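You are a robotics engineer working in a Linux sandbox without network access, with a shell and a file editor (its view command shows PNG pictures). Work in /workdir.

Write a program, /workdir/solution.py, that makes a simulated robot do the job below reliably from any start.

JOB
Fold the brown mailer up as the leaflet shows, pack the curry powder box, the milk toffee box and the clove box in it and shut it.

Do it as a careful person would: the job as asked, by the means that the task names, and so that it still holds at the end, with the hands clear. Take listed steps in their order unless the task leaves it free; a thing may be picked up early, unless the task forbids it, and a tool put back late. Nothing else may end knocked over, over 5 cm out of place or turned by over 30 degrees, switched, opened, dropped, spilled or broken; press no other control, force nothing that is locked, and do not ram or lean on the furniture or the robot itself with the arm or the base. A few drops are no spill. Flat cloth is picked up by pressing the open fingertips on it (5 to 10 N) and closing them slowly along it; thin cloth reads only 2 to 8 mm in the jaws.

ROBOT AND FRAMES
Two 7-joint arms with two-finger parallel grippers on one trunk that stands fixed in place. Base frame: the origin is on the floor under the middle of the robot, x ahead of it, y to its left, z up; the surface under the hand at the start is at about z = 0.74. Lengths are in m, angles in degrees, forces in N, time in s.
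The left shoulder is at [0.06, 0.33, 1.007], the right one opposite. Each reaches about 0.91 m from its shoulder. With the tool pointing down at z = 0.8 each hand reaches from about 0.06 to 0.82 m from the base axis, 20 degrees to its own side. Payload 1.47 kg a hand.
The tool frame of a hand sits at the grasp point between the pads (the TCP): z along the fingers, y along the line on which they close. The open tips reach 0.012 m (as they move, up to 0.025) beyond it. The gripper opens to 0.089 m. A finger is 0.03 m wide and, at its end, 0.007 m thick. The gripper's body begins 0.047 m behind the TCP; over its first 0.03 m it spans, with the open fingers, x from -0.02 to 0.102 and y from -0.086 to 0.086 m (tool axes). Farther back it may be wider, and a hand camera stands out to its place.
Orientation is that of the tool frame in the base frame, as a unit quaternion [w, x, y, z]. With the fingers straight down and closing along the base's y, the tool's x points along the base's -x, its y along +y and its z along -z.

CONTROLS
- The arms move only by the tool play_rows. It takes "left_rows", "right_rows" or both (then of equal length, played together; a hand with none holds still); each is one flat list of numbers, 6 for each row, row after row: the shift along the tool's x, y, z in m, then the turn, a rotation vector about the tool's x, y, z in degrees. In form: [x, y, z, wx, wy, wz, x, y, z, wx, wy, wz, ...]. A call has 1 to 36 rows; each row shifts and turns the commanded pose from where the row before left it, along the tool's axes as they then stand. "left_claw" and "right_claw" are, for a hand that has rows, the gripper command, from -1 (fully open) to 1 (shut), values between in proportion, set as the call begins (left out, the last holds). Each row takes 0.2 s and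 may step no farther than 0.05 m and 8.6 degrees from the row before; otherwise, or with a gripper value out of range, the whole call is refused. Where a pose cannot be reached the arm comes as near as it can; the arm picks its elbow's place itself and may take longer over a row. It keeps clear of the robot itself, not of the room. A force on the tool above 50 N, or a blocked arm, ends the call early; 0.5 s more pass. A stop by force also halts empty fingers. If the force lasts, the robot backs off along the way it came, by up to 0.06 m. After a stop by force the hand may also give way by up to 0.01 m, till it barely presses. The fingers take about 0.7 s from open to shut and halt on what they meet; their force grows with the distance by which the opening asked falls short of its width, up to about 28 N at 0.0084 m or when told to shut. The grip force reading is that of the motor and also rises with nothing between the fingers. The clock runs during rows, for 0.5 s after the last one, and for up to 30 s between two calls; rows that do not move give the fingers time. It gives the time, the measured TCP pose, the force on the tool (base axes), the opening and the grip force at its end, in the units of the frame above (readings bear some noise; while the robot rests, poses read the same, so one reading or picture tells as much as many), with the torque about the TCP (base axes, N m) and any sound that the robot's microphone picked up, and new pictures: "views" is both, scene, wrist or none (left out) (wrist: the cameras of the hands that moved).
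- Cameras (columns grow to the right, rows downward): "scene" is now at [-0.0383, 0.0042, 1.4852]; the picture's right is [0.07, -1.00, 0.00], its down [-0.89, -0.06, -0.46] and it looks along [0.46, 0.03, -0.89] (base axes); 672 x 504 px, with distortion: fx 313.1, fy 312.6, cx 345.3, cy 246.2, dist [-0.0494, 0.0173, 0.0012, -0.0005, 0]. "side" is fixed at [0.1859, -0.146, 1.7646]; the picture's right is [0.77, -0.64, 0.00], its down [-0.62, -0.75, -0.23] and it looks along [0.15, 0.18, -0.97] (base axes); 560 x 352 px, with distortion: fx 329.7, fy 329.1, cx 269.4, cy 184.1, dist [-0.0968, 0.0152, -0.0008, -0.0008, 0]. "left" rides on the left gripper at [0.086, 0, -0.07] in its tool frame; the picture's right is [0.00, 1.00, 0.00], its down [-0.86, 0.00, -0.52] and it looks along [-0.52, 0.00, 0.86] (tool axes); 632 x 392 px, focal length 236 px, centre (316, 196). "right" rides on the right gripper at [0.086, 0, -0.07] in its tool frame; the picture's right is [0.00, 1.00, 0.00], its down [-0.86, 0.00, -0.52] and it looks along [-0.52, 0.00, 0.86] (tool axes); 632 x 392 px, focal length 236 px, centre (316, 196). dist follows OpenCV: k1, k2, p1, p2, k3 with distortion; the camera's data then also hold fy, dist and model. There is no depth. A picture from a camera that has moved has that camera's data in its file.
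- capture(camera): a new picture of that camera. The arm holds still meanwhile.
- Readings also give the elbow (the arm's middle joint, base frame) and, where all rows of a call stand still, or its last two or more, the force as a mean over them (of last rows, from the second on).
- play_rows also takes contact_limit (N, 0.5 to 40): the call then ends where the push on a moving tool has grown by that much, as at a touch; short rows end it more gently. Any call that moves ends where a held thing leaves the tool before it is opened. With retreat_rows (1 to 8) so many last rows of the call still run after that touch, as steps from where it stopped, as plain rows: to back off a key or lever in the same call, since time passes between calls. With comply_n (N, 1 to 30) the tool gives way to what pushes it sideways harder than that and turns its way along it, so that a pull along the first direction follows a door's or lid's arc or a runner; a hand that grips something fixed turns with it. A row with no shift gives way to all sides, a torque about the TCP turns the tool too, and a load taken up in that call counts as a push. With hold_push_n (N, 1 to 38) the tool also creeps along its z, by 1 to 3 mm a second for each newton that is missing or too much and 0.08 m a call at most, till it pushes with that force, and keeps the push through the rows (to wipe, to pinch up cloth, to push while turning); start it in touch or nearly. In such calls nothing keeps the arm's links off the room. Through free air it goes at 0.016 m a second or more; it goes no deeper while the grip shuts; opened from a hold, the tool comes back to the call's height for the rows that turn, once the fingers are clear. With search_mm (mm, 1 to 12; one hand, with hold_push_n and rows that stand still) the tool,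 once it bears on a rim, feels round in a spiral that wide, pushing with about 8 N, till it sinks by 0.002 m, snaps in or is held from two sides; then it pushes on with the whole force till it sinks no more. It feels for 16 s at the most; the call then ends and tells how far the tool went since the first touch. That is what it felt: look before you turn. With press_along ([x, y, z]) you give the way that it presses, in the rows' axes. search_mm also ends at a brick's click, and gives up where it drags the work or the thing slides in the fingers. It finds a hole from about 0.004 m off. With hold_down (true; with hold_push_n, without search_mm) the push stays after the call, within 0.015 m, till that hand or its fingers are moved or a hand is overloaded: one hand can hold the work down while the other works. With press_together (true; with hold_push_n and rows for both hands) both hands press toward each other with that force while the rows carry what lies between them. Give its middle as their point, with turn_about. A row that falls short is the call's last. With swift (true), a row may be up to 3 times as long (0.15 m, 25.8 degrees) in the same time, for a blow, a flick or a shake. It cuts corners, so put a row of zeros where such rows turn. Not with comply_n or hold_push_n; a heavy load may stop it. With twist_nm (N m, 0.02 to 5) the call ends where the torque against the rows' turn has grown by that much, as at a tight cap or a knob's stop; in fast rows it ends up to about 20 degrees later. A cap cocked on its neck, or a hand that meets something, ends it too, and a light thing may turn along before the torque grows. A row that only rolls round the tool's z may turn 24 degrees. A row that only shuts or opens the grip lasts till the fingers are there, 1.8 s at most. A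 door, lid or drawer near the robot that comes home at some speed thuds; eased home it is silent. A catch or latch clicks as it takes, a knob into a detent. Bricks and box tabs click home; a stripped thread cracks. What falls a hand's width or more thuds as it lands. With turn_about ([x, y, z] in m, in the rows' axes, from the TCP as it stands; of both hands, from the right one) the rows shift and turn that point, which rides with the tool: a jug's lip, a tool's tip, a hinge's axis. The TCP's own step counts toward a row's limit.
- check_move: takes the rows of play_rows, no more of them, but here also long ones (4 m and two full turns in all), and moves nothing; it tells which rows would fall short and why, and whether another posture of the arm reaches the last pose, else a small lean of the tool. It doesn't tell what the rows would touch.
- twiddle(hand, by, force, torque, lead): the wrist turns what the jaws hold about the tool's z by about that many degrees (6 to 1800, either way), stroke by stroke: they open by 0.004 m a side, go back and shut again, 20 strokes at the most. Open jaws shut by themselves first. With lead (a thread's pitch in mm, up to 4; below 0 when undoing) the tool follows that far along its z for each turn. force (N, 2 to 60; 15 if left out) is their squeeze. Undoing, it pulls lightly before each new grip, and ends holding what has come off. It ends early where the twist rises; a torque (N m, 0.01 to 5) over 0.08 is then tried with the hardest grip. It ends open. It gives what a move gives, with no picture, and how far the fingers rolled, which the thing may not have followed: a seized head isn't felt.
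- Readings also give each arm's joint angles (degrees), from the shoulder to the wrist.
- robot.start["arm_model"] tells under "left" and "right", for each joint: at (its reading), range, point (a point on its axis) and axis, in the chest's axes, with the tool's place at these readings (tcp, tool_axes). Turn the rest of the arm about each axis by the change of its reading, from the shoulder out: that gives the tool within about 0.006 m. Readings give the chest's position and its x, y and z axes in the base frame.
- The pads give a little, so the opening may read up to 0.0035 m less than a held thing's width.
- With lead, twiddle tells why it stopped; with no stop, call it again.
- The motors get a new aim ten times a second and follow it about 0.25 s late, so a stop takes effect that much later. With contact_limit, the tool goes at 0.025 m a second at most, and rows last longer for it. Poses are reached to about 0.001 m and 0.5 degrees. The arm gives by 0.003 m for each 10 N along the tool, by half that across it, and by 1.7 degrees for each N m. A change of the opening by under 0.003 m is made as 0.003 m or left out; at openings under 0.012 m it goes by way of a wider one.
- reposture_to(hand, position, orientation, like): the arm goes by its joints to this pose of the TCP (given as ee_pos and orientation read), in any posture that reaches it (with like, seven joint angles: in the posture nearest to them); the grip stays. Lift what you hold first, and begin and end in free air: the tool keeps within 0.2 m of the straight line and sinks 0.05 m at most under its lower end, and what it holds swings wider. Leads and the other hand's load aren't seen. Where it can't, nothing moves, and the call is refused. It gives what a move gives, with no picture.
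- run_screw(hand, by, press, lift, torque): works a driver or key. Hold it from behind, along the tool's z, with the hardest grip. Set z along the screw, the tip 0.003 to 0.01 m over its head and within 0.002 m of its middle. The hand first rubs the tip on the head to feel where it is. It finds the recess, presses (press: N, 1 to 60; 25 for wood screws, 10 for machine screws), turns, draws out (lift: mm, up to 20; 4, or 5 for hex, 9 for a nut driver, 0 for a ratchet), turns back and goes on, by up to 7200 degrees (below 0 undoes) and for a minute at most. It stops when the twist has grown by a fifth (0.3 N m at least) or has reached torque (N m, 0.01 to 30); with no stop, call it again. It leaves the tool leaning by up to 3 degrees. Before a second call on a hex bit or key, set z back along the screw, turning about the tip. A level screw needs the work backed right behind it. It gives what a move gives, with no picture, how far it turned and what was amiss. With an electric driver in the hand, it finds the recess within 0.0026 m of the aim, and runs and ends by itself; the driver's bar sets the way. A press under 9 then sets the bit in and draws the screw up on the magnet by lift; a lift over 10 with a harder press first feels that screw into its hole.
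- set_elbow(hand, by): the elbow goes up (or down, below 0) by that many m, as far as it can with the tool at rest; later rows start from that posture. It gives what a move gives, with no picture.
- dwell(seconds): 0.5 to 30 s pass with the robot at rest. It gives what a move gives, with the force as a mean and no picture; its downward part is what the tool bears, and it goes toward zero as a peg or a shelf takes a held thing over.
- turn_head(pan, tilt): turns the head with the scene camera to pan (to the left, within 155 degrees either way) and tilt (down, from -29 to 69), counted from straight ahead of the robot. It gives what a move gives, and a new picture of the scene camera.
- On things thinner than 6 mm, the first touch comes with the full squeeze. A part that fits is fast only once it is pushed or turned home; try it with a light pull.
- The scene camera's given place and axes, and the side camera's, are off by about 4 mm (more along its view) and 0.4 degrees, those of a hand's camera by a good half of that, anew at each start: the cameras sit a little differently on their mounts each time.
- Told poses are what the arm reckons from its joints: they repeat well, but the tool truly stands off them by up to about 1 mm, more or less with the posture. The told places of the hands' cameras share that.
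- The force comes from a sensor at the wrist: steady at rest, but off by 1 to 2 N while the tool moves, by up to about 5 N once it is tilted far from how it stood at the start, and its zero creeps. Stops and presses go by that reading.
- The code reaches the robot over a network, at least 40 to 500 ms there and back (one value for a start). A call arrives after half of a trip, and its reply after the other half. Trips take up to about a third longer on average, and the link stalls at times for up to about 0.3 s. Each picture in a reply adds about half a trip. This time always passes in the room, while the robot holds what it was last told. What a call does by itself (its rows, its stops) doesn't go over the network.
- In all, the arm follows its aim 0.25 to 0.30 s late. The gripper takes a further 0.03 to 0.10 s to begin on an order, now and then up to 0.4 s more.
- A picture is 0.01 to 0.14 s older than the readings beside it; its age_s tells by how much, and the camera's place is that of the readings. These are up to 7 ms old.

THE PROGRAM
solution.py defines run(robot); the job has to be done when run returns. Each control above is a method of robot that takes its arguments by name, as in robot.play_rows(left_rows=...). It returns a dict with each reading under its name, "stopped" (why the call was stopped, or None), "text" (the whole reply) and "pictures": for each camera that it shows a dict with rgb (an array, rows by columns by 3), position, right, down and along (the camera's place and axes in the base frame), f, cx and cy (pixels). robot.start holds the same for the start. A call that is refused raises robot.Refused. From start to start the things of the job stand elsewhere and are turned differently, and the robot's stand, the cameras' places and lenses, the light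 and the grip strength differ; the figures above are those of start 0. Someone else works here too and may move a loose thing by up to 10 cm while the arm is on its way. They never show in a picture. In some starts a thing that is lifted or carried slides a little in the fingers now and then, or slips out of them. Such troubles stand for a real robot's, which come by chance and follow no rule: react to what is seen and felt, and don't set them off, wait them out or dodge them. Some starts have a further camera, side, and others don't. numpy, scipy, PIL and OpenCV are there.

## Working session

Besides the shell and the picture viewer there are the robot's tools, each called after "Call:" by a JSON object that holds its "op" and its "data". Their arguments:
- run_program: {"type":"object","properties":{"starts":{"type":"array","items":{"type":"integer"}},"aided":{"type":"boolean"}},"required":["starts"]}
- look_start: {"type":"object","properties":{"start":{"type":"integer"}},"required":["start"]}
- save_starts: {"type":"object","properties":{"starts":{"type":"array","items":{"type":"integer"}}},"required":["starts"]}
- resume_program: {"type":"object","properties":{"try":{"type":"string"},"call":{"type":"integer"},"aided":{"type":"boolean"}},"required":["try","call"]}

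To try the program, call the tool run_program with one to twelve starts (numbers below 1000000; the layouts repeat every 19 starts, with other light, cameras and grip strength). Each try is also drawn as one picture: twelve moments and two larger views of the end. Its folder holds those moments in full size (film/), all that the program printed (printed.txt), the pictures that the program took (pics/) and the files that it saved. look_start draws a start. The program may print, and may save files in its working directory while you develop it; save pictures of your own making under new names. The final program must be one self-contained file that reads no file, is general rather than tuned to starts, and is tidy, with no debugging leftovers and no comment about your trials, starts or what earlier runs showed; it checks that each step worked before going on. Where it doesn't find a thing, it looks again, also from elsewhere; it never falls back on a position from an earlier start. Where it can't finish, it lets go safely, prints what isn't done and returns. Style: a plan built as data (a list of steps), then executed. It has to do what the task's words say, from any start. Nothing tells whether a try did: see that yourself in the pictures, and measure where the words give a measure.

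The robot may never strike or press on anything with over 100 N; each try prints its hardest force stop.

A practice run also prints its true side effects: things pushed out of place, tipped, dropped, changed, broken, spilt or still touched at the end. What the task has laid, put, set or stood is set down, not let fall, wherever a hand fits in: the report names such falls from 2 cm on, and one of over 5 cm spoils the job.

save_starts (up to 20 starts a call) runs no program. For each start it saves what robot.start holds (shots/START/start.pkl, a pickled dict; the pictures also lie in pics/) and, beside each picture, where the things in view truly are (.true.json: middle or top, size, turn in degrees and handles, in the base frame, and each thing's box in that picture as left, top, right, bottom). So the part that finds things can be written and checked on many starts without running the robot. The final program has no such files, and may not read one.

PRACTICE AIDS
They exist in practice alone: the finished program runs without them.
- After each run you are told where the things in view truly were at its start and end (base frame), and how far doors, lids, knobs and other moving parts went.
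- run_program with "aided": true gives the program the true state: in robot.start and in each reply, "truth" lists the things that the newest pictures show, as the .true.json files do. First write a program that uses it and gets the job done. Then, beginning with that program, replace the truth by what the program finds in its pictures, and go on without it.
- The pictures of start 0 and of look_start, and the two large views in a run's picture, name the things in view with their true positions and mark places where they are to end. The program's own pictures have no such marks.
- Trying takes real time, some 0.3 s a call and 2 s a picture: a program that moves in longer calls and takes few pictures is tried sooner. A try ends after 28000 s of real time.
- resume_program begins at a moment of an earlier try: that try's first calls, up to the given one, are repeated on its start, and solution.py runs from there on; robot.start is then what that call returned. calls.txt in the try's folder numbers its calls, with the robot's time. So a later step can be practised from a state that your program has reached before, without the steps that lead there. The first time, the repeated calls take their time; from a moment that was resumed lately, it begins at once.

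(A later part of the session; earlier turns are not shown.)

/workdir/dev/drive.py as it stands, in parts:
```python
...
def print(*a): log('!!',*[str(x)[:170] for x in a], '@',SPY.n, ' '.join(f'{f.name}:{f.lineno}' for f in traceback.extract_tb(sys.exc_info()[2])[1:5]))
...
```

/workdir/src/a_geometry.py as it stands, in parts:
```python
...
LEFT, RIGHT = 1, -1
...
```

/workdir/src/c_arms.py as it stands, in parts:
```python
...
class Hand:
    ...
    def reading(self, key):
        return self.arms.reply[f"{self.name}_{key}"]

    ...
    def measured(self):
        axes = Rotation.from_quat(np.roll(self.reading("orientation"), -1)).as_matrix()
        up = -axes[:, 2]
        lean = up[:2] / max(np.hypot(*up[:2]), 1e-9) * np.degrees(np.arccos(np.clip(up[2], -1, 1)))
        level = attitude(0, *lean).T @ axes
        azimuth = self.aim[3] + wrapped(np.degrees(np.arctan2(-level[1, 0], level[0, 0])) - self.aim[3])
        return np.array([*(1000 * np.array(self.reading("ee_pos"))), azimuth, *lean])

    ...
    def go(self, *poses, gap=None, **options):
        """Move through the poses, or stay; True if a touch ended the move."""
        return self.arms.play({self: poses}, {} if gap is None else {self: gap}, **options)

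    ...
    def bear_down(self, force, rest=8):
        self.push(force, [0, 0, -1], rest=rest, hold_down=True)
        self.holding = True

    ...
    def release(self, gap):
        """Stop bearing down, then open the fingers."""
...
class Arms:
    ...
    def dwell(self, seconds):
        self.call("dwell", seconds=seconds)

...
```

```bash
cd /workdir; grep -n -i -B6 -A6 "stop" runs/097_start220/calls.txt | cut -c1-200 | head -60; echo ------; grep -n -i -B6 -A6 "stop" runs/097_start229/calls.txt | cut -c1-200 | head -60; cat dev/hook.py | head -80; cat tools/b.sh
```

```text
------


# ---- dev hook
import pickle, sys, time
np.set_printoptions(suppress=True,linewidth=200,precision=1)
LOG=open('log.txt','w')
def log(*a): LOG.write(' '.join(map(str,a))+'\n'); LOG.flush()
SHORT={'back wall':'B','front wall':'F','lid':'Lid','tuck flap':'T'}
def short(n):
    n=n.replace('brown mailer ','')
    if n in SHORT: return SHORT[n]
    w=n.split(); return w[0][0]+{'back ear':'BE','front ear':'FE','outer wall':'O','inner wall':'I','wall top':'Top','lid wing':'W'}[' '.join(w[1:])]
def true_pose(T):
    m=T['brown mailer']; O=np.array(m['centre'][:2])*1000; yaw=m['yaw']+90
    K={'left outer wall':(0,95.8),'right outer wall':(0,-95.8),'back wall':(56.5,0),'front wall':(-56.5,0)}
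    a=[(0,0)]; q=[O]
    for k,v in K.items():
        if 'brown mailer '+k in T: a.append(v); q.append(np.array(T['brown mailer '+k]['pivot'][:2])*1000)
    a=np.array(a)@[1,1j]; q=np.array(q)@[1,1j]
    if len(a)>2:
        w=np.degrees(np.angle(np.sum((q-q.mean())*np.conj(a-a.mean())))); yaw=(yaw+w)/2
        o=np.mean(q-a*np.exp(1j*np.radians(yaw))); O=o.real,o.imag
    return np.array([*O,yaw])
xyz=lambda b:np.array([b.state[k] for k in('x','y','yaw')])
class Spy:
    def __init__(s,r,n=0): s.r=r; s.start=r.start; s.Refused=r.Refused; s.n=n; s.truth={t['name']:t for t in r.start.get('truth',[])}; s.job=None; s.track=[]
    def __getattr__(s,name):
        def call(**k):
            rep=getattr(s.r,name)(**k); s.n+=1
            if rep.get('truth'): s.truth={t['name']:t for t in rep['truth']}
            f=sys._getframe(1); who=[]
            while f and len(who)<2:
                if f.f_code.co_name not in('play','go','push','call','bear_down','rise','dwell','spied','release'): who.append(f'{f.f_code.co_name}')
                f=f.f_back
            if name in('play_rows','dwell') and s.job and k.get('seconds',1):
                A=s.job.arms; old=A.reply; A.reply=rep; fr=s.job.mailer.frame; txt=''
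                for h in A.hands.values():
                    if h.name+'_rows' in k or name=='dwell' and np.linalg.norm(h.force(fr))<15 and h.tip(fr)[2]<190:
                        e=h.measured()-h.aim; txt+=f" {h.name[0]}{h.tip(fr)} F{h.force(fr)}"
                        if h.name+'_claw' in k: txt+=f' g{h.opening():.1f}'
                        J=np.array(rep[h.name+'_joint angles'])
                        if not rep['stopped'] and 'hold_push_n' not in k and (np.linalg.norm(e[:3])>7 or np.linalg.norm(e[3:])>2.5) and name!='dwell' and sys._getframe(4).f_code.co_name not in('rise','release'): txt+=f" ERR{np.round(e).astype(int)} J{np.round(J).astype(int)}"
                        s.track.append((s.n,who[0],h.name,h.measured(),h.opening(),J,np.array(rep[h.name+'_elbow']),xyz(s.job.mailer)))
                    elif np.linalg.norm(h.force(fr))>6: txt+=f" ({h.force(fr)[2]:.0f})"
                A.reply=old; st=rep['stopped']
                log(s.n,who[0],' '.join(txt.replace('[ ','[').split()).replace('[ ','['),('TOUCH' if 'as much as' in st else 'HELD' if 'held thing' in st else 'STOP '+st[:90]) if st else '',rep.get('heard') or '')
            if name=='set_elbow': log('   ELBOW',s.n,k['hand'],'%.2f'%k['by'],np.round(1000*np.array(s.job.arms.reply[k['hand']+'_elbow'])),np.round(1000*np.array(rep[k['hand']+'_elbow'])),np.round(rep[k['hand']+'_joint angles']))
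            for c,p in (rep.get('pictures') or {}).items():
                pickle.dump(dict(p={k:v for k,v in p.items() if k!='rgb'},truth=s.truth,who=who,state=s.job.mailer.state if s.job else None),open(f'cap_{s.n:03d}_{c}.pkl','wb'))
            return rep
        return call
    def angles(s): return ' '.join(f"{short(n)}={t['now']+0:.0f}" for n,t in sorted(s.truth.items()) if 'now' in t and 'mailer' in n and abs(t['now'])>1)
    def error(s,b): return xyz(b)-true_pose(s.truth) if 'brown mailer' in s.truth else None
cd /workdir; cat src/*.py "$@" > solution.py; python3 -m py_compile solution.py
```

```bash
cd /workdir; cat dev/drive.py; sed -n 80,200p dev/hook.py; for s in 220 229; do echo == $s; grep -n "dwell\|set_elbow" runs/097_start$s/calls.txt | tr '\n' ';' | cut -c1-1500; echo; done
```

```text
import base64, zlib, traceback
RESUME=None; UNTIL=99
#RESUME_HERE
_locate=Job.locate; _fitted=Job.fitted; _best=Table.best_place; _gauge=Job.gauge; _paths=Arms.paths; _choose=choose_grasp
def print(*a): log('!!',*[str(x)[:170] for x in a], '@',SPY.n, ' '.join(f'{f.name}:{f.lineno}' for f in traceback.extract_tb(sys.exc_info()[2])[1:5]))
def fitted(self,*a):
    f=_fitted(self,*a); self.lastfit=f; return f
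Job.fitted=fitted
def spied(self,hand,doubtful=()):
    try: r=_locate(self,hand,doubtful)
    finally:
        f=self.lastfit; log('   >>',self.robot.n,hand.name[0],f.body.place,'err',self.robot.error(f.body),'sup %.2f'%f.support,np.array([f.doubt[k] for k in('x','y','yaw')]),self.robot.angles())
    return r
Job.locate=spied
def gauge(self,views,choices):
    _gauge(self,views,choices); log('   GAUGE',{k:self.mailer.state[k] for k in choices[0]},self.robot.angles())
Job.gauge=gauge
def best(self,now,needs,fp,boxes,sh):
    g=_best(self,now,needs,fp,boxes,sh); p=np.array([now if g is None else g]); br=self.box_room(boxes)
    log('   PLACE',now,'->',g,'crowding',self.crowding(p,fp,br),self.crowding(p,needs.zones,br),'depth',self.depth(p)); return g
Table.best_place=best
def choose_grasp(job,name,*a):
    h=_choose(job,name,*a); t=job.robot.truth.get(name); b=job.boxes[name]
    log('   GRASP',name,np.array(h),b.place,'err',t and np.array([*(b.place[:2]-1000*np.array(t['centre'][:2])),wrapped(b.place[2]-t['yaw'],180)])); return h
def paths(goals,*a):
    r=_paths(goals,*a)
    for h,p in r.items(): SPY.rows.append((SPY.step,SPY.n,h.name,np.array(p),max(h.gap,h.opening()),xyz(SPY.job.mailer)))
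    return r
Arms.paths=staticmethod(paths)
def snapshot(job):
    t=job.table and dict(job.table.__dict__,grid=job.table.grid[[0,-1]][:,[0,-1]].mean((0,1)),room={k:np.packbits(v<0) for k,v in job.table.room.items()})
    return dict(state=job.mailer.state,table=t,boxes={k:(b.state,box_size(b)) for k,b in job.boxes.items()},packed=job.packed,head=job.head.__dict__,hands={s:(h.camera.__dict__,h.aim,h.gap) for s,h in job.hands.items()})
def restore(job,d):
    job.mailer.state=d['state']; job.packed=d['packed']; job.head.__dict__=d['head']
    if d['table']:
        T=job.table=Table.__new__(Table); T.__dict__=d['table']; T.grid=level_grid(T.grid,600,T.CELL); n=len(T.grid)
        T.room={k:T.distances(np.unpackbits(v)[:n*n].reshape(n,n)>0) for k,v in T.room.items()}
    for k,(st,q) in d['boxes'].items():
        b=Body({"box":Panel(None,(0,0),0,mirrored([(-q[0]/2,q[1]/2),(q[0]/2,q[1]/2)]))},q[2],0); b.state=st; job.boxes[k]=b
    for s,(c,aim,gap) in d['hands'].items(): h=job.hands[s]; h.camera.__dict__=c; h.aim=aim; h.gap=gap; h.resync()
def run(robot):
    global SPY
    SPY=robot=Spy(robot); job=Job(robot); robot.job=job; robot.rows=[]; first=0
    if RESUME:
        d=pickle.loads(zlib.decompress(base64.b64decode(RESUME))); restore(job,d); first=d['step']; robot.n=d['n']
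    try:
        for i,step in list(enumerate(PLAN))[first:UNTIL]:
            open(f'state_{i:02d}.z','wb').write(zlib.compress(pickle.dumps(snapshot(job)|dict(step=i,n=robot.n)))); robot.step=i
            log('==',i,step.name,'n',robot.n,'t %.0f'%job.arms.reply['t'])
            if not carry_out(job,step): log('== GAVE UP',robot.angles()); break
        else: log('== END',robot.angles())
    except Exception as e:
        log('== FAILED',traceback.format_exc()[-700:]); robot.capture(camera='scene'); log(robot.angles())
    pickle.dump(robot.track,open('track.pkl','wb')); pickle.dump(robot.rows,open('rows.pkl','wb'))
== 220
55:55 126.6 s dwell;86:86 191.3 s set_elbow;88:88 194.7 s set_elbow;90:90 198.3 s set_elbow;166:166 398.5 s dwell;175:175 434.7 s dwell;278:278 650.7 s dwell;289:289 683.9 s dwell;408:408 920.3 s set_elbow;607:607 1286.1 s set_elbow;611:611 1303.1 s dwell;636:636 1346.8 s set_elbow;640:640 1362.2 s dwell;668:668 1414.6 s dwell;675:675 1434.0 s dwell;718:718 1519.1 s dwell;

== 229
34:34 73.3 s set_elbow;56:56 127.4 s dwell;80:80 179.6 s set_elbow;82:82 182.9 s set_elbow;84:84 186.1 s set_elbow;146:146 344.1 s set_elbow;160:160 378.1 s dwell;169:169 413.9 s dwell;200:200 477.6 s set_elbow;202:202 480.9 s set_elbow;204:204 484.2 s set_elbow;234:234 537.0 s set_elbow;236:236 540.3 s set_elbow;238:238 543.5 s set_elbow;250:250 576.2 s dwell;261:261 610.2 s dwell;295:295 679.1 s set_elbow;297:297 682.5 s set_elbow;299:299 685.9 s set_elbow;382:382 852.4 s set_elbow;554:554 1161.4 s set_elbow;558:558 1176.6 s dwell;600:600 1247.5 s set_elbow;604:604 1262.8 s dwell;633:633 1315.6 s dwell;640:640 1334.6 s dwell;687:687 1424.2 s dwell;
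```

```bash
cd /workdir; grep -l "passed its limit" runs/*/printed.txt | tail -30; grep -h "passed its limit" runs/0[6-9]*/printed.txt | cut -c1-130 | sort | uniq -c | sort -rn | head -20; ls runs/*/log.txt | tail -30
```

```text
runs/070_start201/printed.txt
runs/072_start135/printed.txt
runs/080_start205/printed.txt
runs/097_start220/printed.txt
runs/097_start229/printed.txt
      2 fold the left ears in: stopped in row 4 (right hand): the force on the tool passed its limit at 50 N (the readings are from after 
      1 stopped in row 4 (right hand): the force on the tool passed its limit at 50 N (the reading
      1 raise the back wall: stopped in row 8 (right hand): the force on the tool passed its limit at 54 N (the readings are from after th
      1 raise the back wall: stopped in row 8 (right hand): the force on the tool passed its limit at 53 N (the readings are from after th
      1 raise the back wall: stopped in row 7 (right hand): the force on the tool passed its limit at 55 N (the readings are from after th
      1 fold the left ears in: stopped in row 3 (right hand): the force on the tool passed its limit at 50 N (the readings are from after 
runs/081_start210/log.txt
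runs/082_start209/log.txt
runs/083_start209/log.txt
runs/084_start209/log.txt
runs/085_start203/log.txt
runs/085_start204/log.txt
runs/085_start205/log.txt
runs/085_start206/log.txt
runs/085_start207/log.txt
runs/085_start209/log.txt
runs/086_start203/log.txt
runs/087_start203/log.txt
runs/088_start203/log.txt
runs/089_start204/log.txt
runs/090_start204/log.txt
runs/091_start203/log.txt
runs/091_start204/log.txt
runs/091_start205/log.txt
runs/091_start209/log.txt
runs/092_start214/log.txt
runs/092_start215/log.txt
runs/092_start216/log.txt
runs/092_start217/log.txt
runs/092_start218/log.txt
runs/092_start219/log.txt
runs/094_start1008/log.txt
runs/094_start1014/log.txt
runs/094_start1017/log.txt
runs/094_start14/log.txt
runs/094_start217/log.txt
```

```bash
cd /workdir; sed -n 176,280p runs/097_start220/calls.txt | awk '{printf "%s:%s:%s ", $1,$2,substr($4,1,4)}'; echo; echo; sed -n 186,252p runs/097_start229/calls.txt | awk '{printf "%s:%s:%s ", $1,$2,substr($4,1,4)}'; echo; echo; grep -h " bear\| pin " runs/092_start21[4-9]/log.txt | grep " r\[" | head -80
```

```text
176:437.7:play 177:439.4:play 178:441.0:play 179:447.6:play 180:449.3:play 181:451.1:play 182:452.0:play 183:453.8:play 184:456.1:repo 185:458.6:play 186:458.9:capt 187:463.2:play 188:463.4:capt 189:464.7:play 190:466.5:play 191:469.0:repo 192:471.5:play 193:471.9:capt 194:474.9:play 195:478.5:play 196:482.2:play 197:484.4:play 198:488.6:play 199:490.3:play 200:492.5:play 201:494.2:play 202:495.9:play 203:498.0:repo 204:500.6:play 205:500.8:capt 206:502.7:play 207:504.5:play 208:505.6:repo 209:507.5:play 210:507.7:capt 211:509.8:play 212:511.2:play 213:515.9:play 214:518.1:play 215:520.2:play 216:521.8:play 217:523.0:play 218:524.3:play 219:526.3:play 220:529.2:play 221:530.6:play 222:531.9:play 223:534.1:play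 224:535.2:play 225:536.6:play 226:538.7:play 227:541.7:play 228:543.2:play 229:544.9:play 230:550.9:repo 231:553.2:play 232:553.5:capt 233:554.6:play 234:555.7:play 235:556.0:capt 236:559.7:play 237:559.9:capt 238:561.2:play 239:564.6:play 240:566.4:play 241:567.9:play 242:569.0:repo 243:570.9:play 244:571.1:capt 245:573.9:play 246:577.9:play 247:580.8:play 248:583.7:play 249:585.9:play 250:587.5:play 251:589.6:play 252:591.2:play 253:593.1:play 254:595.8:repo 255:597.5:play 256:597.8:capt 257:598.9:play 258:600.8:play 259:601.8:repo 260:604.4:play 261:604.6:capt 262:606.3:play 263:607.6:play 264:612.4:play 265:615.3:play 266:617.5:play 267:619.2:play 268:620.4:play 269:621.7:play 270:623.5:play 271:626.0:play 272:628.0:play 273:628.2:capt 274:634.9:play 275:636.7:play 276:638.4:play 277:645.0:play 278:650.7:dwel 279:653.6:play 280:655.6:play 

186:447.2:play 187:450.8:play 188:453.8:play 189:455.9:play 190:459.0:play 191:460.9:play 192:463.0:play 193:464.6:play 194:467.7:play 195:467.8:capt 196:468.2:capt 197:470.1:play 198:471.4:play 199:476.3:play 200:477.6:set_ 201:479.8:play 202:480.9:set_ 203:483.0:play 204:484.2:set_ 205:485.8:play 206:487.0:play 207:488.3:play 208:490.0:play 209:492.4:play 210:493.7:play 211:495.0:play 212:497.1:play 213:498.2:play 214:499.6:play 215:501.7:play 216:504.6:play 217:505.9:play 218:513.6:play 219:513.8:capt 220:514.8:play 221:516.0:play 222:516.2:capt 223:519.4:play 224:519.6:capt 225:520.8:play 226:523.8:play 227:524.7:play 228:526.4:play 229:528.1:repo 230:529.8:play 231:530.0:capt 232:530.6:capt 233:535.7:play 234:537.0:set_ 235:539.1:play 236:540.3:set_ 237:542.4:play 238:543.5:set_ 239:545.1:play 240:546.2:play 241:547.5:play 242:549.4:play 243:551.9:play 244:553.8:play 245:554.0:capt 246:560.4:play 247:562.3:play 248:564.0:play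 249:570.5:play 250:576.2:dwel 251:579.3:play 252:581.9:play 

82 pin r[-8.9 -162.8 45.5] F[0.9 -0.7 -0.4]  
83 pin r[-9.2 -162.4 18.6] F[0.1 0. -0.2]  
84 pin r[-9.6 -162.3 9. ] F[0.3 -0. 0.9] TOUCH 
85 pin r[-9. -162.4 8.9] F[0.2 -1.1 3.9] TOUCH 
86 pin r[-8.8 -161.9 8. ] F[-2.1 -6.7 26. ]  
204 pin r[-3.3 -41.9 41.9] F[-0. 0.2 -0.1]  
205 pin r[-3.8 -40.3 16.2] F[0.3 0.6 0.3]  
206 pin r[-3.4 -40.3 4.8] F[-0.1 0.2 1.1] TOUCH 
207 pin r[-3.2 -40.2 4.6] F[-0.7 -0.1 2.3] TOUCH 
208 pin r[-2.3 -39.1 3.9] F[-5.9 -5.2 21.2]  
712 pin r[-10.3 -104.9 98.2] F[-0.1 0. -0.6]  
713 pin r[-10.5 -105.3 71.6] F[-0.2 -0.2 -0.8]  
714 pin r[-10.4 -104.3 59. ] F[-0.5 -0.6 0.2] TOUCH 
715 pin r[-9.1 -105.1 60.4] F[-0.2 -0.1 -0.9] TOUCH 
716 pin r[-8.8 -102.7 58.4] F[-3.4 -2.3 17.2]  
80 pin r[-9.8 -162.8 46.2] F[-0.2 0.2 0.1]  
81 pin r[-10.4 -162.4 19. ] F[0. 0. 0.2]  
82 pin r[-10. -162.3 8.8] F[-0.6 -0.1 1.2] TOUCH 
83 pin r[-9.6 -161.9 8.8] F[0.1 0.3 2.8] TOUCH 
84 pin r[-9.3 -161.8 7.7] F[-3.5 -5.8 26.3]  
202 pin r[-3.2 -41.6 41.9] F[-0.1 0.3 0.2]  
203 pin r[-3.5 -40.3 16.5] F[-0.3 0.3 0.5]  
204 pin r[-3.7 -40.4 5.9] F[0. 0.4 1. ] TOUCH 
205 pin r[-3.7 -40.5 5.7] F[-0.7 -0.2 2.3] TOUCH 
206 pin r[-2.2 -39.4 5.2] F[-6.3 -4.1 21.4]  
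716 pin r[-9.9 -104.1 98.6] F[-0.4 0.1 0. ]  
717 pin r[-9.6 -104. 71.2] F[-0.3 0.2 0.1]  
718 pin r[-10. -103.5 58.7] F[-0.3 -0.1 0.5] TOUCH 
719 pin r[-10.2 -102.8 58.7] F[-2.1 -1.3 6.6] TOUCH 
720 pin r[-8.4 -101.5 57.8] F[-3.4 -2.8 17.6]  
81 pin r[-9.9 -162. 46.1] F[-0.2 -0.1 0.2]  
82 pin r[-9.7 -162.3 19. ] F[0.2 -0.2 0.1]  
83 pin r[-9.8 -162.6 9.1] F[-0.4 -0.1 2.1] TOUCH 
84 pin r[-9.6 -162.3 9. ] F[-0.1 0.4 3.8] TOUCH 
85 pin r[-9.2 -161.7 8.1] F[-4.1 -3.2 26.4]  
206 pin r[-3.7 -40.5 42.2] F[0.6 0.5 -0.7]  
207 pin r[-4. -40.7 15.4] F[0.2 0.2 -0.9]  
208 pin r[-3.1 -40.6 6.2] F[0.4 0.7 0. ] TOUCH 
209 pin r[-3.4 -40.8 6.1] F[-0.3 -0.2 0.9] TOUCH 
210 pin r[-3.1 -40.5 5.2] F[-5.9 -5.3 21.9]  
682 pin r[-8.6 -103.8 99.6] F[0.8 0.3 -1.3]  
683 pin r[-8.8 -104.1 71.9] F[0.7 -0. -1.2]  
684 pin r[-8.8 -103.5 59.3] F[0.7 -0.1 -0.6] TOUCH 
685 pin r[-8.2 -102.1 59.7] F[-0.3 0.1 1.7] TOUCH 
686 pin r[-5.9 -101.9 57.6] F[-1.8 -2.5 15.9]  
82 pin r[-10.8 -162.5 45. ] F[-0.4 -0.1 -0.7]  
83 pin r[-10.4 -162.5 18.5] F[-0.4 0.1 -0.3]  
84 pin r[-10.2 -162.3 8.6] F[0. -0.6 1.8] TOUCH 
85 pin r[-10.5 -162.2 8.4] F[-0.5 -2. 8.9] TOUCH 
86 pin r[-10.8 -161.8 7.8] F[-2.4 -6.8 28.8]  
202 pin r[-3.8 -40.7 43.9] F[-0.8 -0.2 0. ]  
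203 pin r[-3.8 -40.5 16.9] F[-1.1 0.2 -0.2]  
204 pin r[-3.4 -40.5 6.5] F[-0.7 0.3 0.8] TOUCH 
205 pin r[-3.5 -40.5 6.3] F[-1.8 -0.2 1.7] TOUCH 
206 pin r[-1.7 -39.5 5.7] F[-7.5 -4.3 21.3]  
691 pin r[-10.6 -103.3 98.5] F[-1.2 0.1 0.4]  
692 pin r[-10. -103.2 71.3] F[-0.9 0.2 0.2]  
693 pin r[-9.7 -103.5 58.6] F[-1.2 -0.5 0.6] TOUCH 
694 pin r[-7.1 -101.7 58.7] F[-0.9 -1.1 3.9] TOUCH 
695 pin r[-7.7 -101.6 57.2] F[-5.3 -2.8 17.5]  
95 pin r[-10.6 -162.7 45.4] F[-0.5 0.4 0.7]  
96 pin r[-10.6 -162.7 18.6] F[-0.5 0.7 0.8]  
97 pin r[-9.6 -163.1 8.6] F[-0.1 -0. 1.9] TOUCH 
98 pin r[-9.9 -162.8 8.4] F[-1.4 -1.3 5.4] TOUCH 
99 pin r[-9.3 -162.7 7.2] F[-4.5 -3.9 26.4]  
220 pin r[-4.8 -40.5 42.8] F[-0.1 0.6 0.6]  
221 pin r[-5.1 -40.1 15.2] F[-0.3 0.4 0.8]  
222 pin r[-4.3 -39.8 6. ] F[-0.4 0.3 1.8] TOUCH 
223 pin r[-4.5 -40. 5.9] F[-0.8 -0.3 2.9] TOUCH 
224 pin r[-4.2 -39.5 5.3] F[-3.9 -5.8 22.2]  
723 pin r[-10.2 -102.8 99.5] F[-0.9 0.9 0.1]  
724 pin r[-10.4 -102.4 72.1] F[-0.8 1.3 0.1]  
725 pin r[-9.8 -102.9 60.1] F[-1.1 0.6 0.6] TOUCH 
726 pin r[-9.1 -101.6 60.3] F[-1.7 -0. 3.4] TOUCH 
727 pin r[-8.3 -100.7 59.9] F[-4.6 -1.7 17.7]  
```

```bash
cd /workdir; cat > dev/probe_pin.py <<'E'

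np.set_printoptions(suppress=True,linewidth=200,precision=1)
MODE='orig'
def run(robot):
    A=Arms(robot); h=A.hands[RIGHT]; h.gap=0
    def show(w): print(w, 't %.1f'%A.reply['t'], h.measured(), 'aim', h.aim[:3], 'F', np.array(h.reading('contact_force')), A.reply.get('right_mean force'), 'J', np.array(h.reading('joint angles')), 'el', 1000*np.array(h.reading('elbow')), (A.reply['stopped'] or '')[:70])
    show('start'); print(robot.start['text'][:300])
    try:
        if MODE=='orig':
            h.bear_down(25, rest=6); show('bear')
        if MODE=='pre':
            h.go(h.aim-[0,0,5,0,0,0], step=1, rest=2, exact=False); show('pre')
            h.bear_down(25, rest=6); show('bear')
            A.dwell(2); show('dwell')
    except Snag as e:
        show('snag')
E
sh tools/b.sh dev/probe_pin.py
```

```text
(no output)
```

Call:
{"op": "resume_program", "data": {"try": "097_start220", "call": 220}}

```text
start 220: the program ran to its end; ended at 531 s after 1 calls; force stops 0; side effects: mailer is still touched; picture: runs/098_start220/film.png
truly, at the start (base frame, m): brown mailer middle [0.427, 0.208, 0.741], turned -82.0 degrees; curry powder box middle [0.334, -0.08, 0.75], turned -175.0 degrees; brown mailer inside top [0.431, 0.209, 0.743], turned -82.0 degrees; milk toffee box middle [0.37, -0.202, 0.749], turned 85.0 degrees; clove box middle [0.605, 0.03, 0.749], turned 93.0 degrees; brown mailer right inner wall middle [0.453, 0.016, 0.741], turned to 0.0 degrees (shut 90.0, open 0.0); brown mailer front wall middle [0.341, 0.196, 0.741], turned to 0.0 degrees (shut 90.0, open 0.0); brown mailer right wall top middle [0.449, 0.049, 0.741], turned to 0.0 degrees (shut 90.0, open 0.0); brown mailer left outer wall middle [0.41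, 0.333, 0.741], turned to -0.0 degrees (shut 90.0, open 0.0); brown mailer left front ear middle [0.327, 0.313, 0.741], turned to -0.0 degrees (shut 90.0, open 0.0); brown mailer right front ear middle [0.358, 0.08, 0.741], turned to -0.0 degrees (shut 90.0, open 0.0); brown mailer back wall middle [0.514, 0.22, 0.741], turned to -0.0 degrees (shut 90.0, open 0.0); brown mailer right outer wall middle [0.444, 0.083, 0.741], turned to -0.0 degrees (shut 90.0, open 0.0); brown mailer left wall top middle [0.406, 0.367, 0.741], turned to 0.0 degrees (shut 90.0, open 0.0); brown mailer left back ear middle [0.497, 0.336, 0.741], turned to 0.0 degrees (shut 90.0, open 0.0); brown mailer left inner wall middle [0.401, 0.4, 0.741], turned to 0.0 degrees (shut 90.0, open 0.0)
truly, at the end (base frame, m): brown mailer middle [0.452, 0.121, 0.741], turned -78.0 degrees; curry powder box middle [0.334, -0.082, 0.75], turned -177.0 degrees; brown mailer inside top [0.456, 0.122, 0.743], turned -78.0 degrees; milk toffee box middle [0.37, -0.202, 0.749], turned 85.0 degrees; clove box middle [0.605, 0.03, 0.749], turned 93.0 degrees; brown mailer right front ear middle [0.438, 0.02, 0.773], turned to 81.5 degrees (shut 90.0, open 0.0); brown mailer front wall middle [0.394, 0.109, 0.772], turned to 83.7 degrees (shut 90.0, open 0.0); brown mailer right back ear middle [0.512, 0.033, 0.776], turned to 76.2 degrees (shut 90.0, open 0.0); brown mailer back wall middle [0.515, 0.134, 0.771], turned to 75.9 degrees (shut 90.0, open 0.0); brown mailer right outer wall middle [0.479, -0.003, 0.742], turned to 0.2 degrees (shut 90.0, open 0.0); brown mailer right wall top middle [0.486, -0.036, 0.742], turned to -0.6 degrees (shut 90.0, open 0.0); brown mailer lid middle [0.535, 0.139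, 0.854], turned to 0.5 degrees (shut 90.0, open 0.0); brown mailer right lid wing middle [0.557, 0.034, 0.855], turned to 0.1 degrees (shut 90.0, open 0.0); brown mailer right inner wall middle [0.493, -0.068, 0.742], turned to 0.5 degrees (shut 90.0, open 0.0); brown mailer left lid wing middle [0.513, 0.243, 0.855], turned to 0.0 degrees (shut 90.0, open 0.0); brown mailer left front ear middle [0.368, 0.223, 0.77], turned to -4.7 degrees (shut 90.0, open 0.0)
truly, parts that move: brown mailer right inner wall turns from 90 (shut) to 0 (open) degrees: 0 at the start, 0 to 1.5 on the way, 0.5 at the end; brown mailer front wall turns from 90 (shut) to 0 (open) degrees: 0 at the start, 0 to 142.3 on the way, 83.7 at the end; brown mailer right wall top turns from 90 (shut) to 0 (open) degrees: 0 at the start, -1.1 to 0.4 on the way, -0.6 at the end; brown mailer left outer wall turns from 90 (shut) to 0 (open) degrees: -0 at the start, -0 to 0.8 on the way, 0.1 at the end; brown mailer left front ear turns from 90 (shut) to 0 (open) degrees: -0 at the start, -16.4 to -0 on the way, -4.7 at the end; brown mailer right front ear turns from 90 (shut) to 0 (open) degrees: -0 at the start, -16.4 to 139.3 on the way, 81.5 at the end; brown mailer back wall turns from 90 (shut) to 0 (open) degrees: -0 at the start, -0 to 145.8 on the way, 75.9 at the end; brown mailer right outer wall turns from 90 (shut) to 0 (open) degrees: -0 at the start, -2.3 to 0.5 on the way, 0.2 at the end
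start t 529.2 [455.3  72.4 770.2 282.1  -2.7 -12.6] aim [455.3  72.4 770.2] F [ 0.3 -0.8  2.3] [-3.09, -4.24, 14.72] J [ 12.8  33.8  31.3 116.2 -20.4  25.3 133.9] el [ 249.  -259.1 1225.9] stopped in row 11 (right hand): the force on the tool changed by as mu
t: 529.2
left_ee_pos: [0.4001, 0.2604, 0.9651]
left_orientation: [-0.001, 0.001, 1.0, 0.001]
left_contact_force: [0.8, 0.5, 0.2]
left_mean force: [0.68, 0.42, 0.32]
left_moment: [-0.05, 0.12, -0.01]
left_finger_gap: 0.0
left_finger_force: 22.9
left_joint angles: [91.3, -60.3, -59.0, 135.9, -48.2, 87
bear t 531.2 [456.9  74.8 769.6 282.1  -3.1 -12.4] aim [456.9  74.8 769.6] F [-6.9 -6.8 25.3] [-5.44, -5.86, 20.89] J [ 13.8  34.   30.5 115.7 -20.8  25.1 134.4] el [ 249.1 -256.1 1224. ]
```

```bash
cd /workdir; cat > dev/probe_pin.py <<'E'

np.set_printoptions(suppress=True,linewidth=200,precision=1)
def run(robot):
    A=Arms(robot); h=A.hands[RIGHT]; h.gap=0; home=h.aim.copy()
    def show(w): print(w, 'z %.1f'%h.measured()[2], 'F', np.array(h.reading('contact_force')), np.array(A.reply.get('right_mean force') or [0]), (A.reply['stopped'] or '')[:17], (A.reply['stopped'] or '')[45:75], end=' | ')
    for i in range(20):
        mode=('orig','pre')[i%2]; rest=(6,6,2,2,3,3,4,4,6,6)[i%10]
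        try:
            h.release(0); h.go(home+[0,0,10,0,0,0], step=5, exact=False)
            h.go(home-[0,0,8,0,0,0], step=3, touch=3)
            h.go(h.aim - [0, 0, 0.35 * 25, 0, 0, 0], step=1, rest=2, touch=15, exact=False)
            print(mode, rest, end=' ')
            if mode=='pre':
                h.go(h.aim-[0,0,5,0,0,0], step=1.7, rest=1, exact=False); show('pre')
            h.bear_down(25, rest=rest); show('bear')
        except Snag as e:
            show('SNAG')
        print()
E
sh tools/b.sh dev/probe_pin.py
```

```text
(no output)
```

Call:
{"op": "resume_program", "data": {"try": "097_start220", "call": 220}}

```text
start 220: the program ran to its end; ended at 741 s after 129 calls; force stops 0; side effects: mailer is still touched; mailer front is still touched; picture: runs/099_start220/film.png
truly, at the start (base frame, m): brown mailer middle [0.427, 0.208, 0.741], turned -82.0 degrees; curry powder box middle [0.334, -0.08, 0.75], turned -175.0 degrees; brown mailer inside top [0.431, 0.209, 0.743], turned -82.0 degrees; milk toffee box middle [0.37, -0.202, 0.749], turned 85.0 degrees; clove box middle [0.605, 0.03, 0.749], turned 93.0 degrees; brown mailer right inner wall middle [0.453, 0.016, 0.741], turned to 0.0 degrees (shut 90.0, open 0.0); brown mailer front wall middle [0.341, 0.196, 0.741], turned to 0.0 degrees (shut 90.0, open 0.0); brown mailer right wall top middle [0.449, 0.049, 0.741], turned to 0.0 degrees (shut 90.0, open 0.0); brown mailer left outer wall middle [0.41, 0.333, 0.741], turned to -0.0 degrees (shut 90.0, open 0.0); brown mailer left front ear middle [0.327, 0.313, 0.741], turned to -0.0 degrees (shut 90.0, open 0.0); brown mailer right front ear middle [0.358, 0.08, 0.741], turned to -0.0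 degrees (shut 90.0, open 0.0); brown mailer back wall middle [0.514, 0.22, 0.741], turned to -0.0 degrees (shut 90.0, open 0.0); brown mailer right outer wall middle [0.444, 0.083, 0.741], turned to -0.0 degrees (shut 90.0, open 0.0); brown mailer left wall top middle [0.406, 0.367, 0.741], turned to 0.0 degrees (shut 90.0, open 0.0); brown mailer left back ear middle [0.497, 0.336, 0.741], turned to 0.0 degrees (shut 90.0, open 0.0); brown mailer left inner wall middle [0.401, 0.4, 0.741], turned to 0.0 degrees (shut 90.0, open 0.0)
truly, at the end (base frame, m): brown mailer middle [0.477, 0.144, 0.741], turned -79.0 degrees; curry powder box middle [0.334, -0.082, 0.75], turned -177.0 degrees; brown mailer inside top [0.481, 0.144, 0.743], turned -79.0 degrees; milk toffee box middle [0.37, -0.202, 0.749], turned 85.0 degrees; clove box middle [0.605, 0.03, 0.749], turned 93.0 degrees; brown mailer right front ear middle [0.451, 0.041, 0.778], turned to 81.2 degrees (shut 90.0, open 0.0); brown mailer front wall middle [0.41, 0.131, 0.769], turned to 66.8 degrees (shut 90.0, open 0.0); brown mailer right outer wall middle [0.501, 0.019, 0.742], turned to 0.1 degrees (shut 90.0, open 0.0); brown mailer right back ear middle [0.536, 0.055, 0.776], turned to 76.0 degrees (shut 90.0, open 0.0); brown mailer right wall top middle [0.507, -0.014, 0.742], turned to -0.5 degrees (shut 90.0, open 0.0); brown mailer back wall middle [0.54, 0.156, 0.771], turned to 74.4 degrees (shut 90.0, open 0.0); brown mailer right inner wall middle [0.513, -0.046, 0.742], turned to 0.4 degrees (shut 90.0, open 0.0); brown mailer right lid wing middle [0.583, 0.055, 0.854], turned to 0.0 degrees (shut 90.0, open 0.0); brown mailer lid middle [0.563, 0.16, 0.853], turned to 0.1 degrees (shut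 90.0, open 0.0); brown mailer left lid wing middle [0.543, 0.265, 0.854], turned to 0.0 degrees (shut 90.0, open 0.0); brown mailer left front ear middle [0.386, 0.246, 0.768], turned to -4.5 degrees (shut 90.0, open 0.0)
truly, parts that move: brown mailer right inner wall turns from 90 (shut) to 0 (open) degrees: 0 at the start, 0 to 0.5 on the way, 0.4 at the end; brown mailer front wall turns from 90 (shut) to 0 (open) degrees: 0 at the start, 0 to 83.7 on the way, 66.8 at the end; brown mailer right wall top turns from 90 (shut) to 0 (open) degrees: 0 at the start, -0.6 to 0 on the way, -0.5 at the end; brown mailer left outer wall turns from 90 (shut) to 0 (open) degrees: -0 at the start, -0 to -0 on the way, -0 at the end; brown mailer left front ear turns from 90 (shut) to 0 (open) degrees: -0 at the start, -4.7 to -0 on the way, -4.5 at the end; brown mailer right front ear turns from 90 (shut) to 0 (open) degrees: -0 at the start, -0 to 81.5 on the way, 81.2 at the end; brown mailer back wall turns from 90 (shut) to 0 (open) degrees: -0 at the start, -0 to 75.8 on the way, 74.4 at the end; brown mailer right outer wall turns from 90 (shut) to 0 (open) degrees: -0 at the start, -0 to 0.2 on the way, 0.1 at the end
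orig 6 bear z 769.5 F [-6.4 -7.1 25.3] [-5.1 -6.1 20.9]   | 
pre 6 pre z 769.7 F [-4.1 -5.4 21.6] [0]   | bear z 769.6 F [-4.8 -6.4 24.5] [-4.9 -6.5 24.7]   | 
orig 2 bear z 769.7 F [-6.5 -7.3 25.5] [-5.6 -6.5 22.5]   | 
pre 2 pre z 769.9 F [-2.4 -3.2  9.9] [0]   | bear z 769.6 F [-6.  -6.9 23.6] [-5.  -6.1 20.2]   | 
orig 3 bear z 769.7 F [-3.4 -3.9 21.6] [-3.1 -3.8 16.5]   | 
pre 3 pre z 769.5 F [-6.1 -7.1 24.2] [0]   | bear z 769.5 F [-6.3 -7.1 24.4] [-6.2 -7.1 24.4]   | 
orig 4 bear z 769.5 F [-6.3 -7.  25.4] [-5.7 -6.9 23.3]   | 
pre 4 pre z 769.8 F [-2.3 -3.2 10.1] [0]   | bear z 769.5 F [-6.5 -7.4 25.3] [-5.7 -6.6 22.2]   | 
orig 6 bear z 769.7 F [-5.3 -6.  24.4] [-5.5 -6.  23.5]   | 
pre 6 pre z 769.5 F [-6.1 -6.5 23.5] [0]   | bear z 769.5 F [-6.  -6.5 25. ] [-6.2 -6.6 24.9]   | 
orig 6 bear z 769.7 F [-6.5 -6.2 25.8] [-5.2 -5.6 21.2]   | 
pre 6 pre z 769.9 F [-2.6 -3.1 10.2] [0]   | bear z 769.8 F [-6.4 -7.2 25.3] [-5.9 -6.6 23. ]   | 
orig 2 bear z 770.2 F [-4.3 -4.6 19.7] [-3.3 -4.  14.9]   | 
pre 2 pre z 770.6 F [-2.  -3.1  9.8] [0]   | bear z 770.0 F [-4.9 -6.9 23.8] [-4.5 -5.9 20.4]   | 
orig 3 bear z 770.1 F [-5.8 -7.6 25.4] [-4.3 -5.3 18.3]   | 
pre 3 pre z 770.3 F [-2.1 -2.8 10.1] [0]   | bear z 770.1 F [-5.3 -6.1 24.7] [-4.6 -5.6 21.4]   | 
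orig 4 bear z 770.0 F [-5.6 -7.7 25.6] [-4.4 -5.9 20. ]   | 
pre 4 pre z 770.3 F [-1.9 -2.6  9.8] [0]   | bear z 770.0 F [-5.2 -5.6 24.5] [-4.9 -5.3 21.8]   | 
orig 6 bear z 769.8 F [-5.5 -6.8 25. ] [-5.3 -6.5 23.9]   | 
pre 6 pre z 770.2 F [-1.9 -2.6  9.8] [0]   | bear z 770.0 F [-5.8 -7.4 24.8] [-5.4 -6.8 22.8]   |
```

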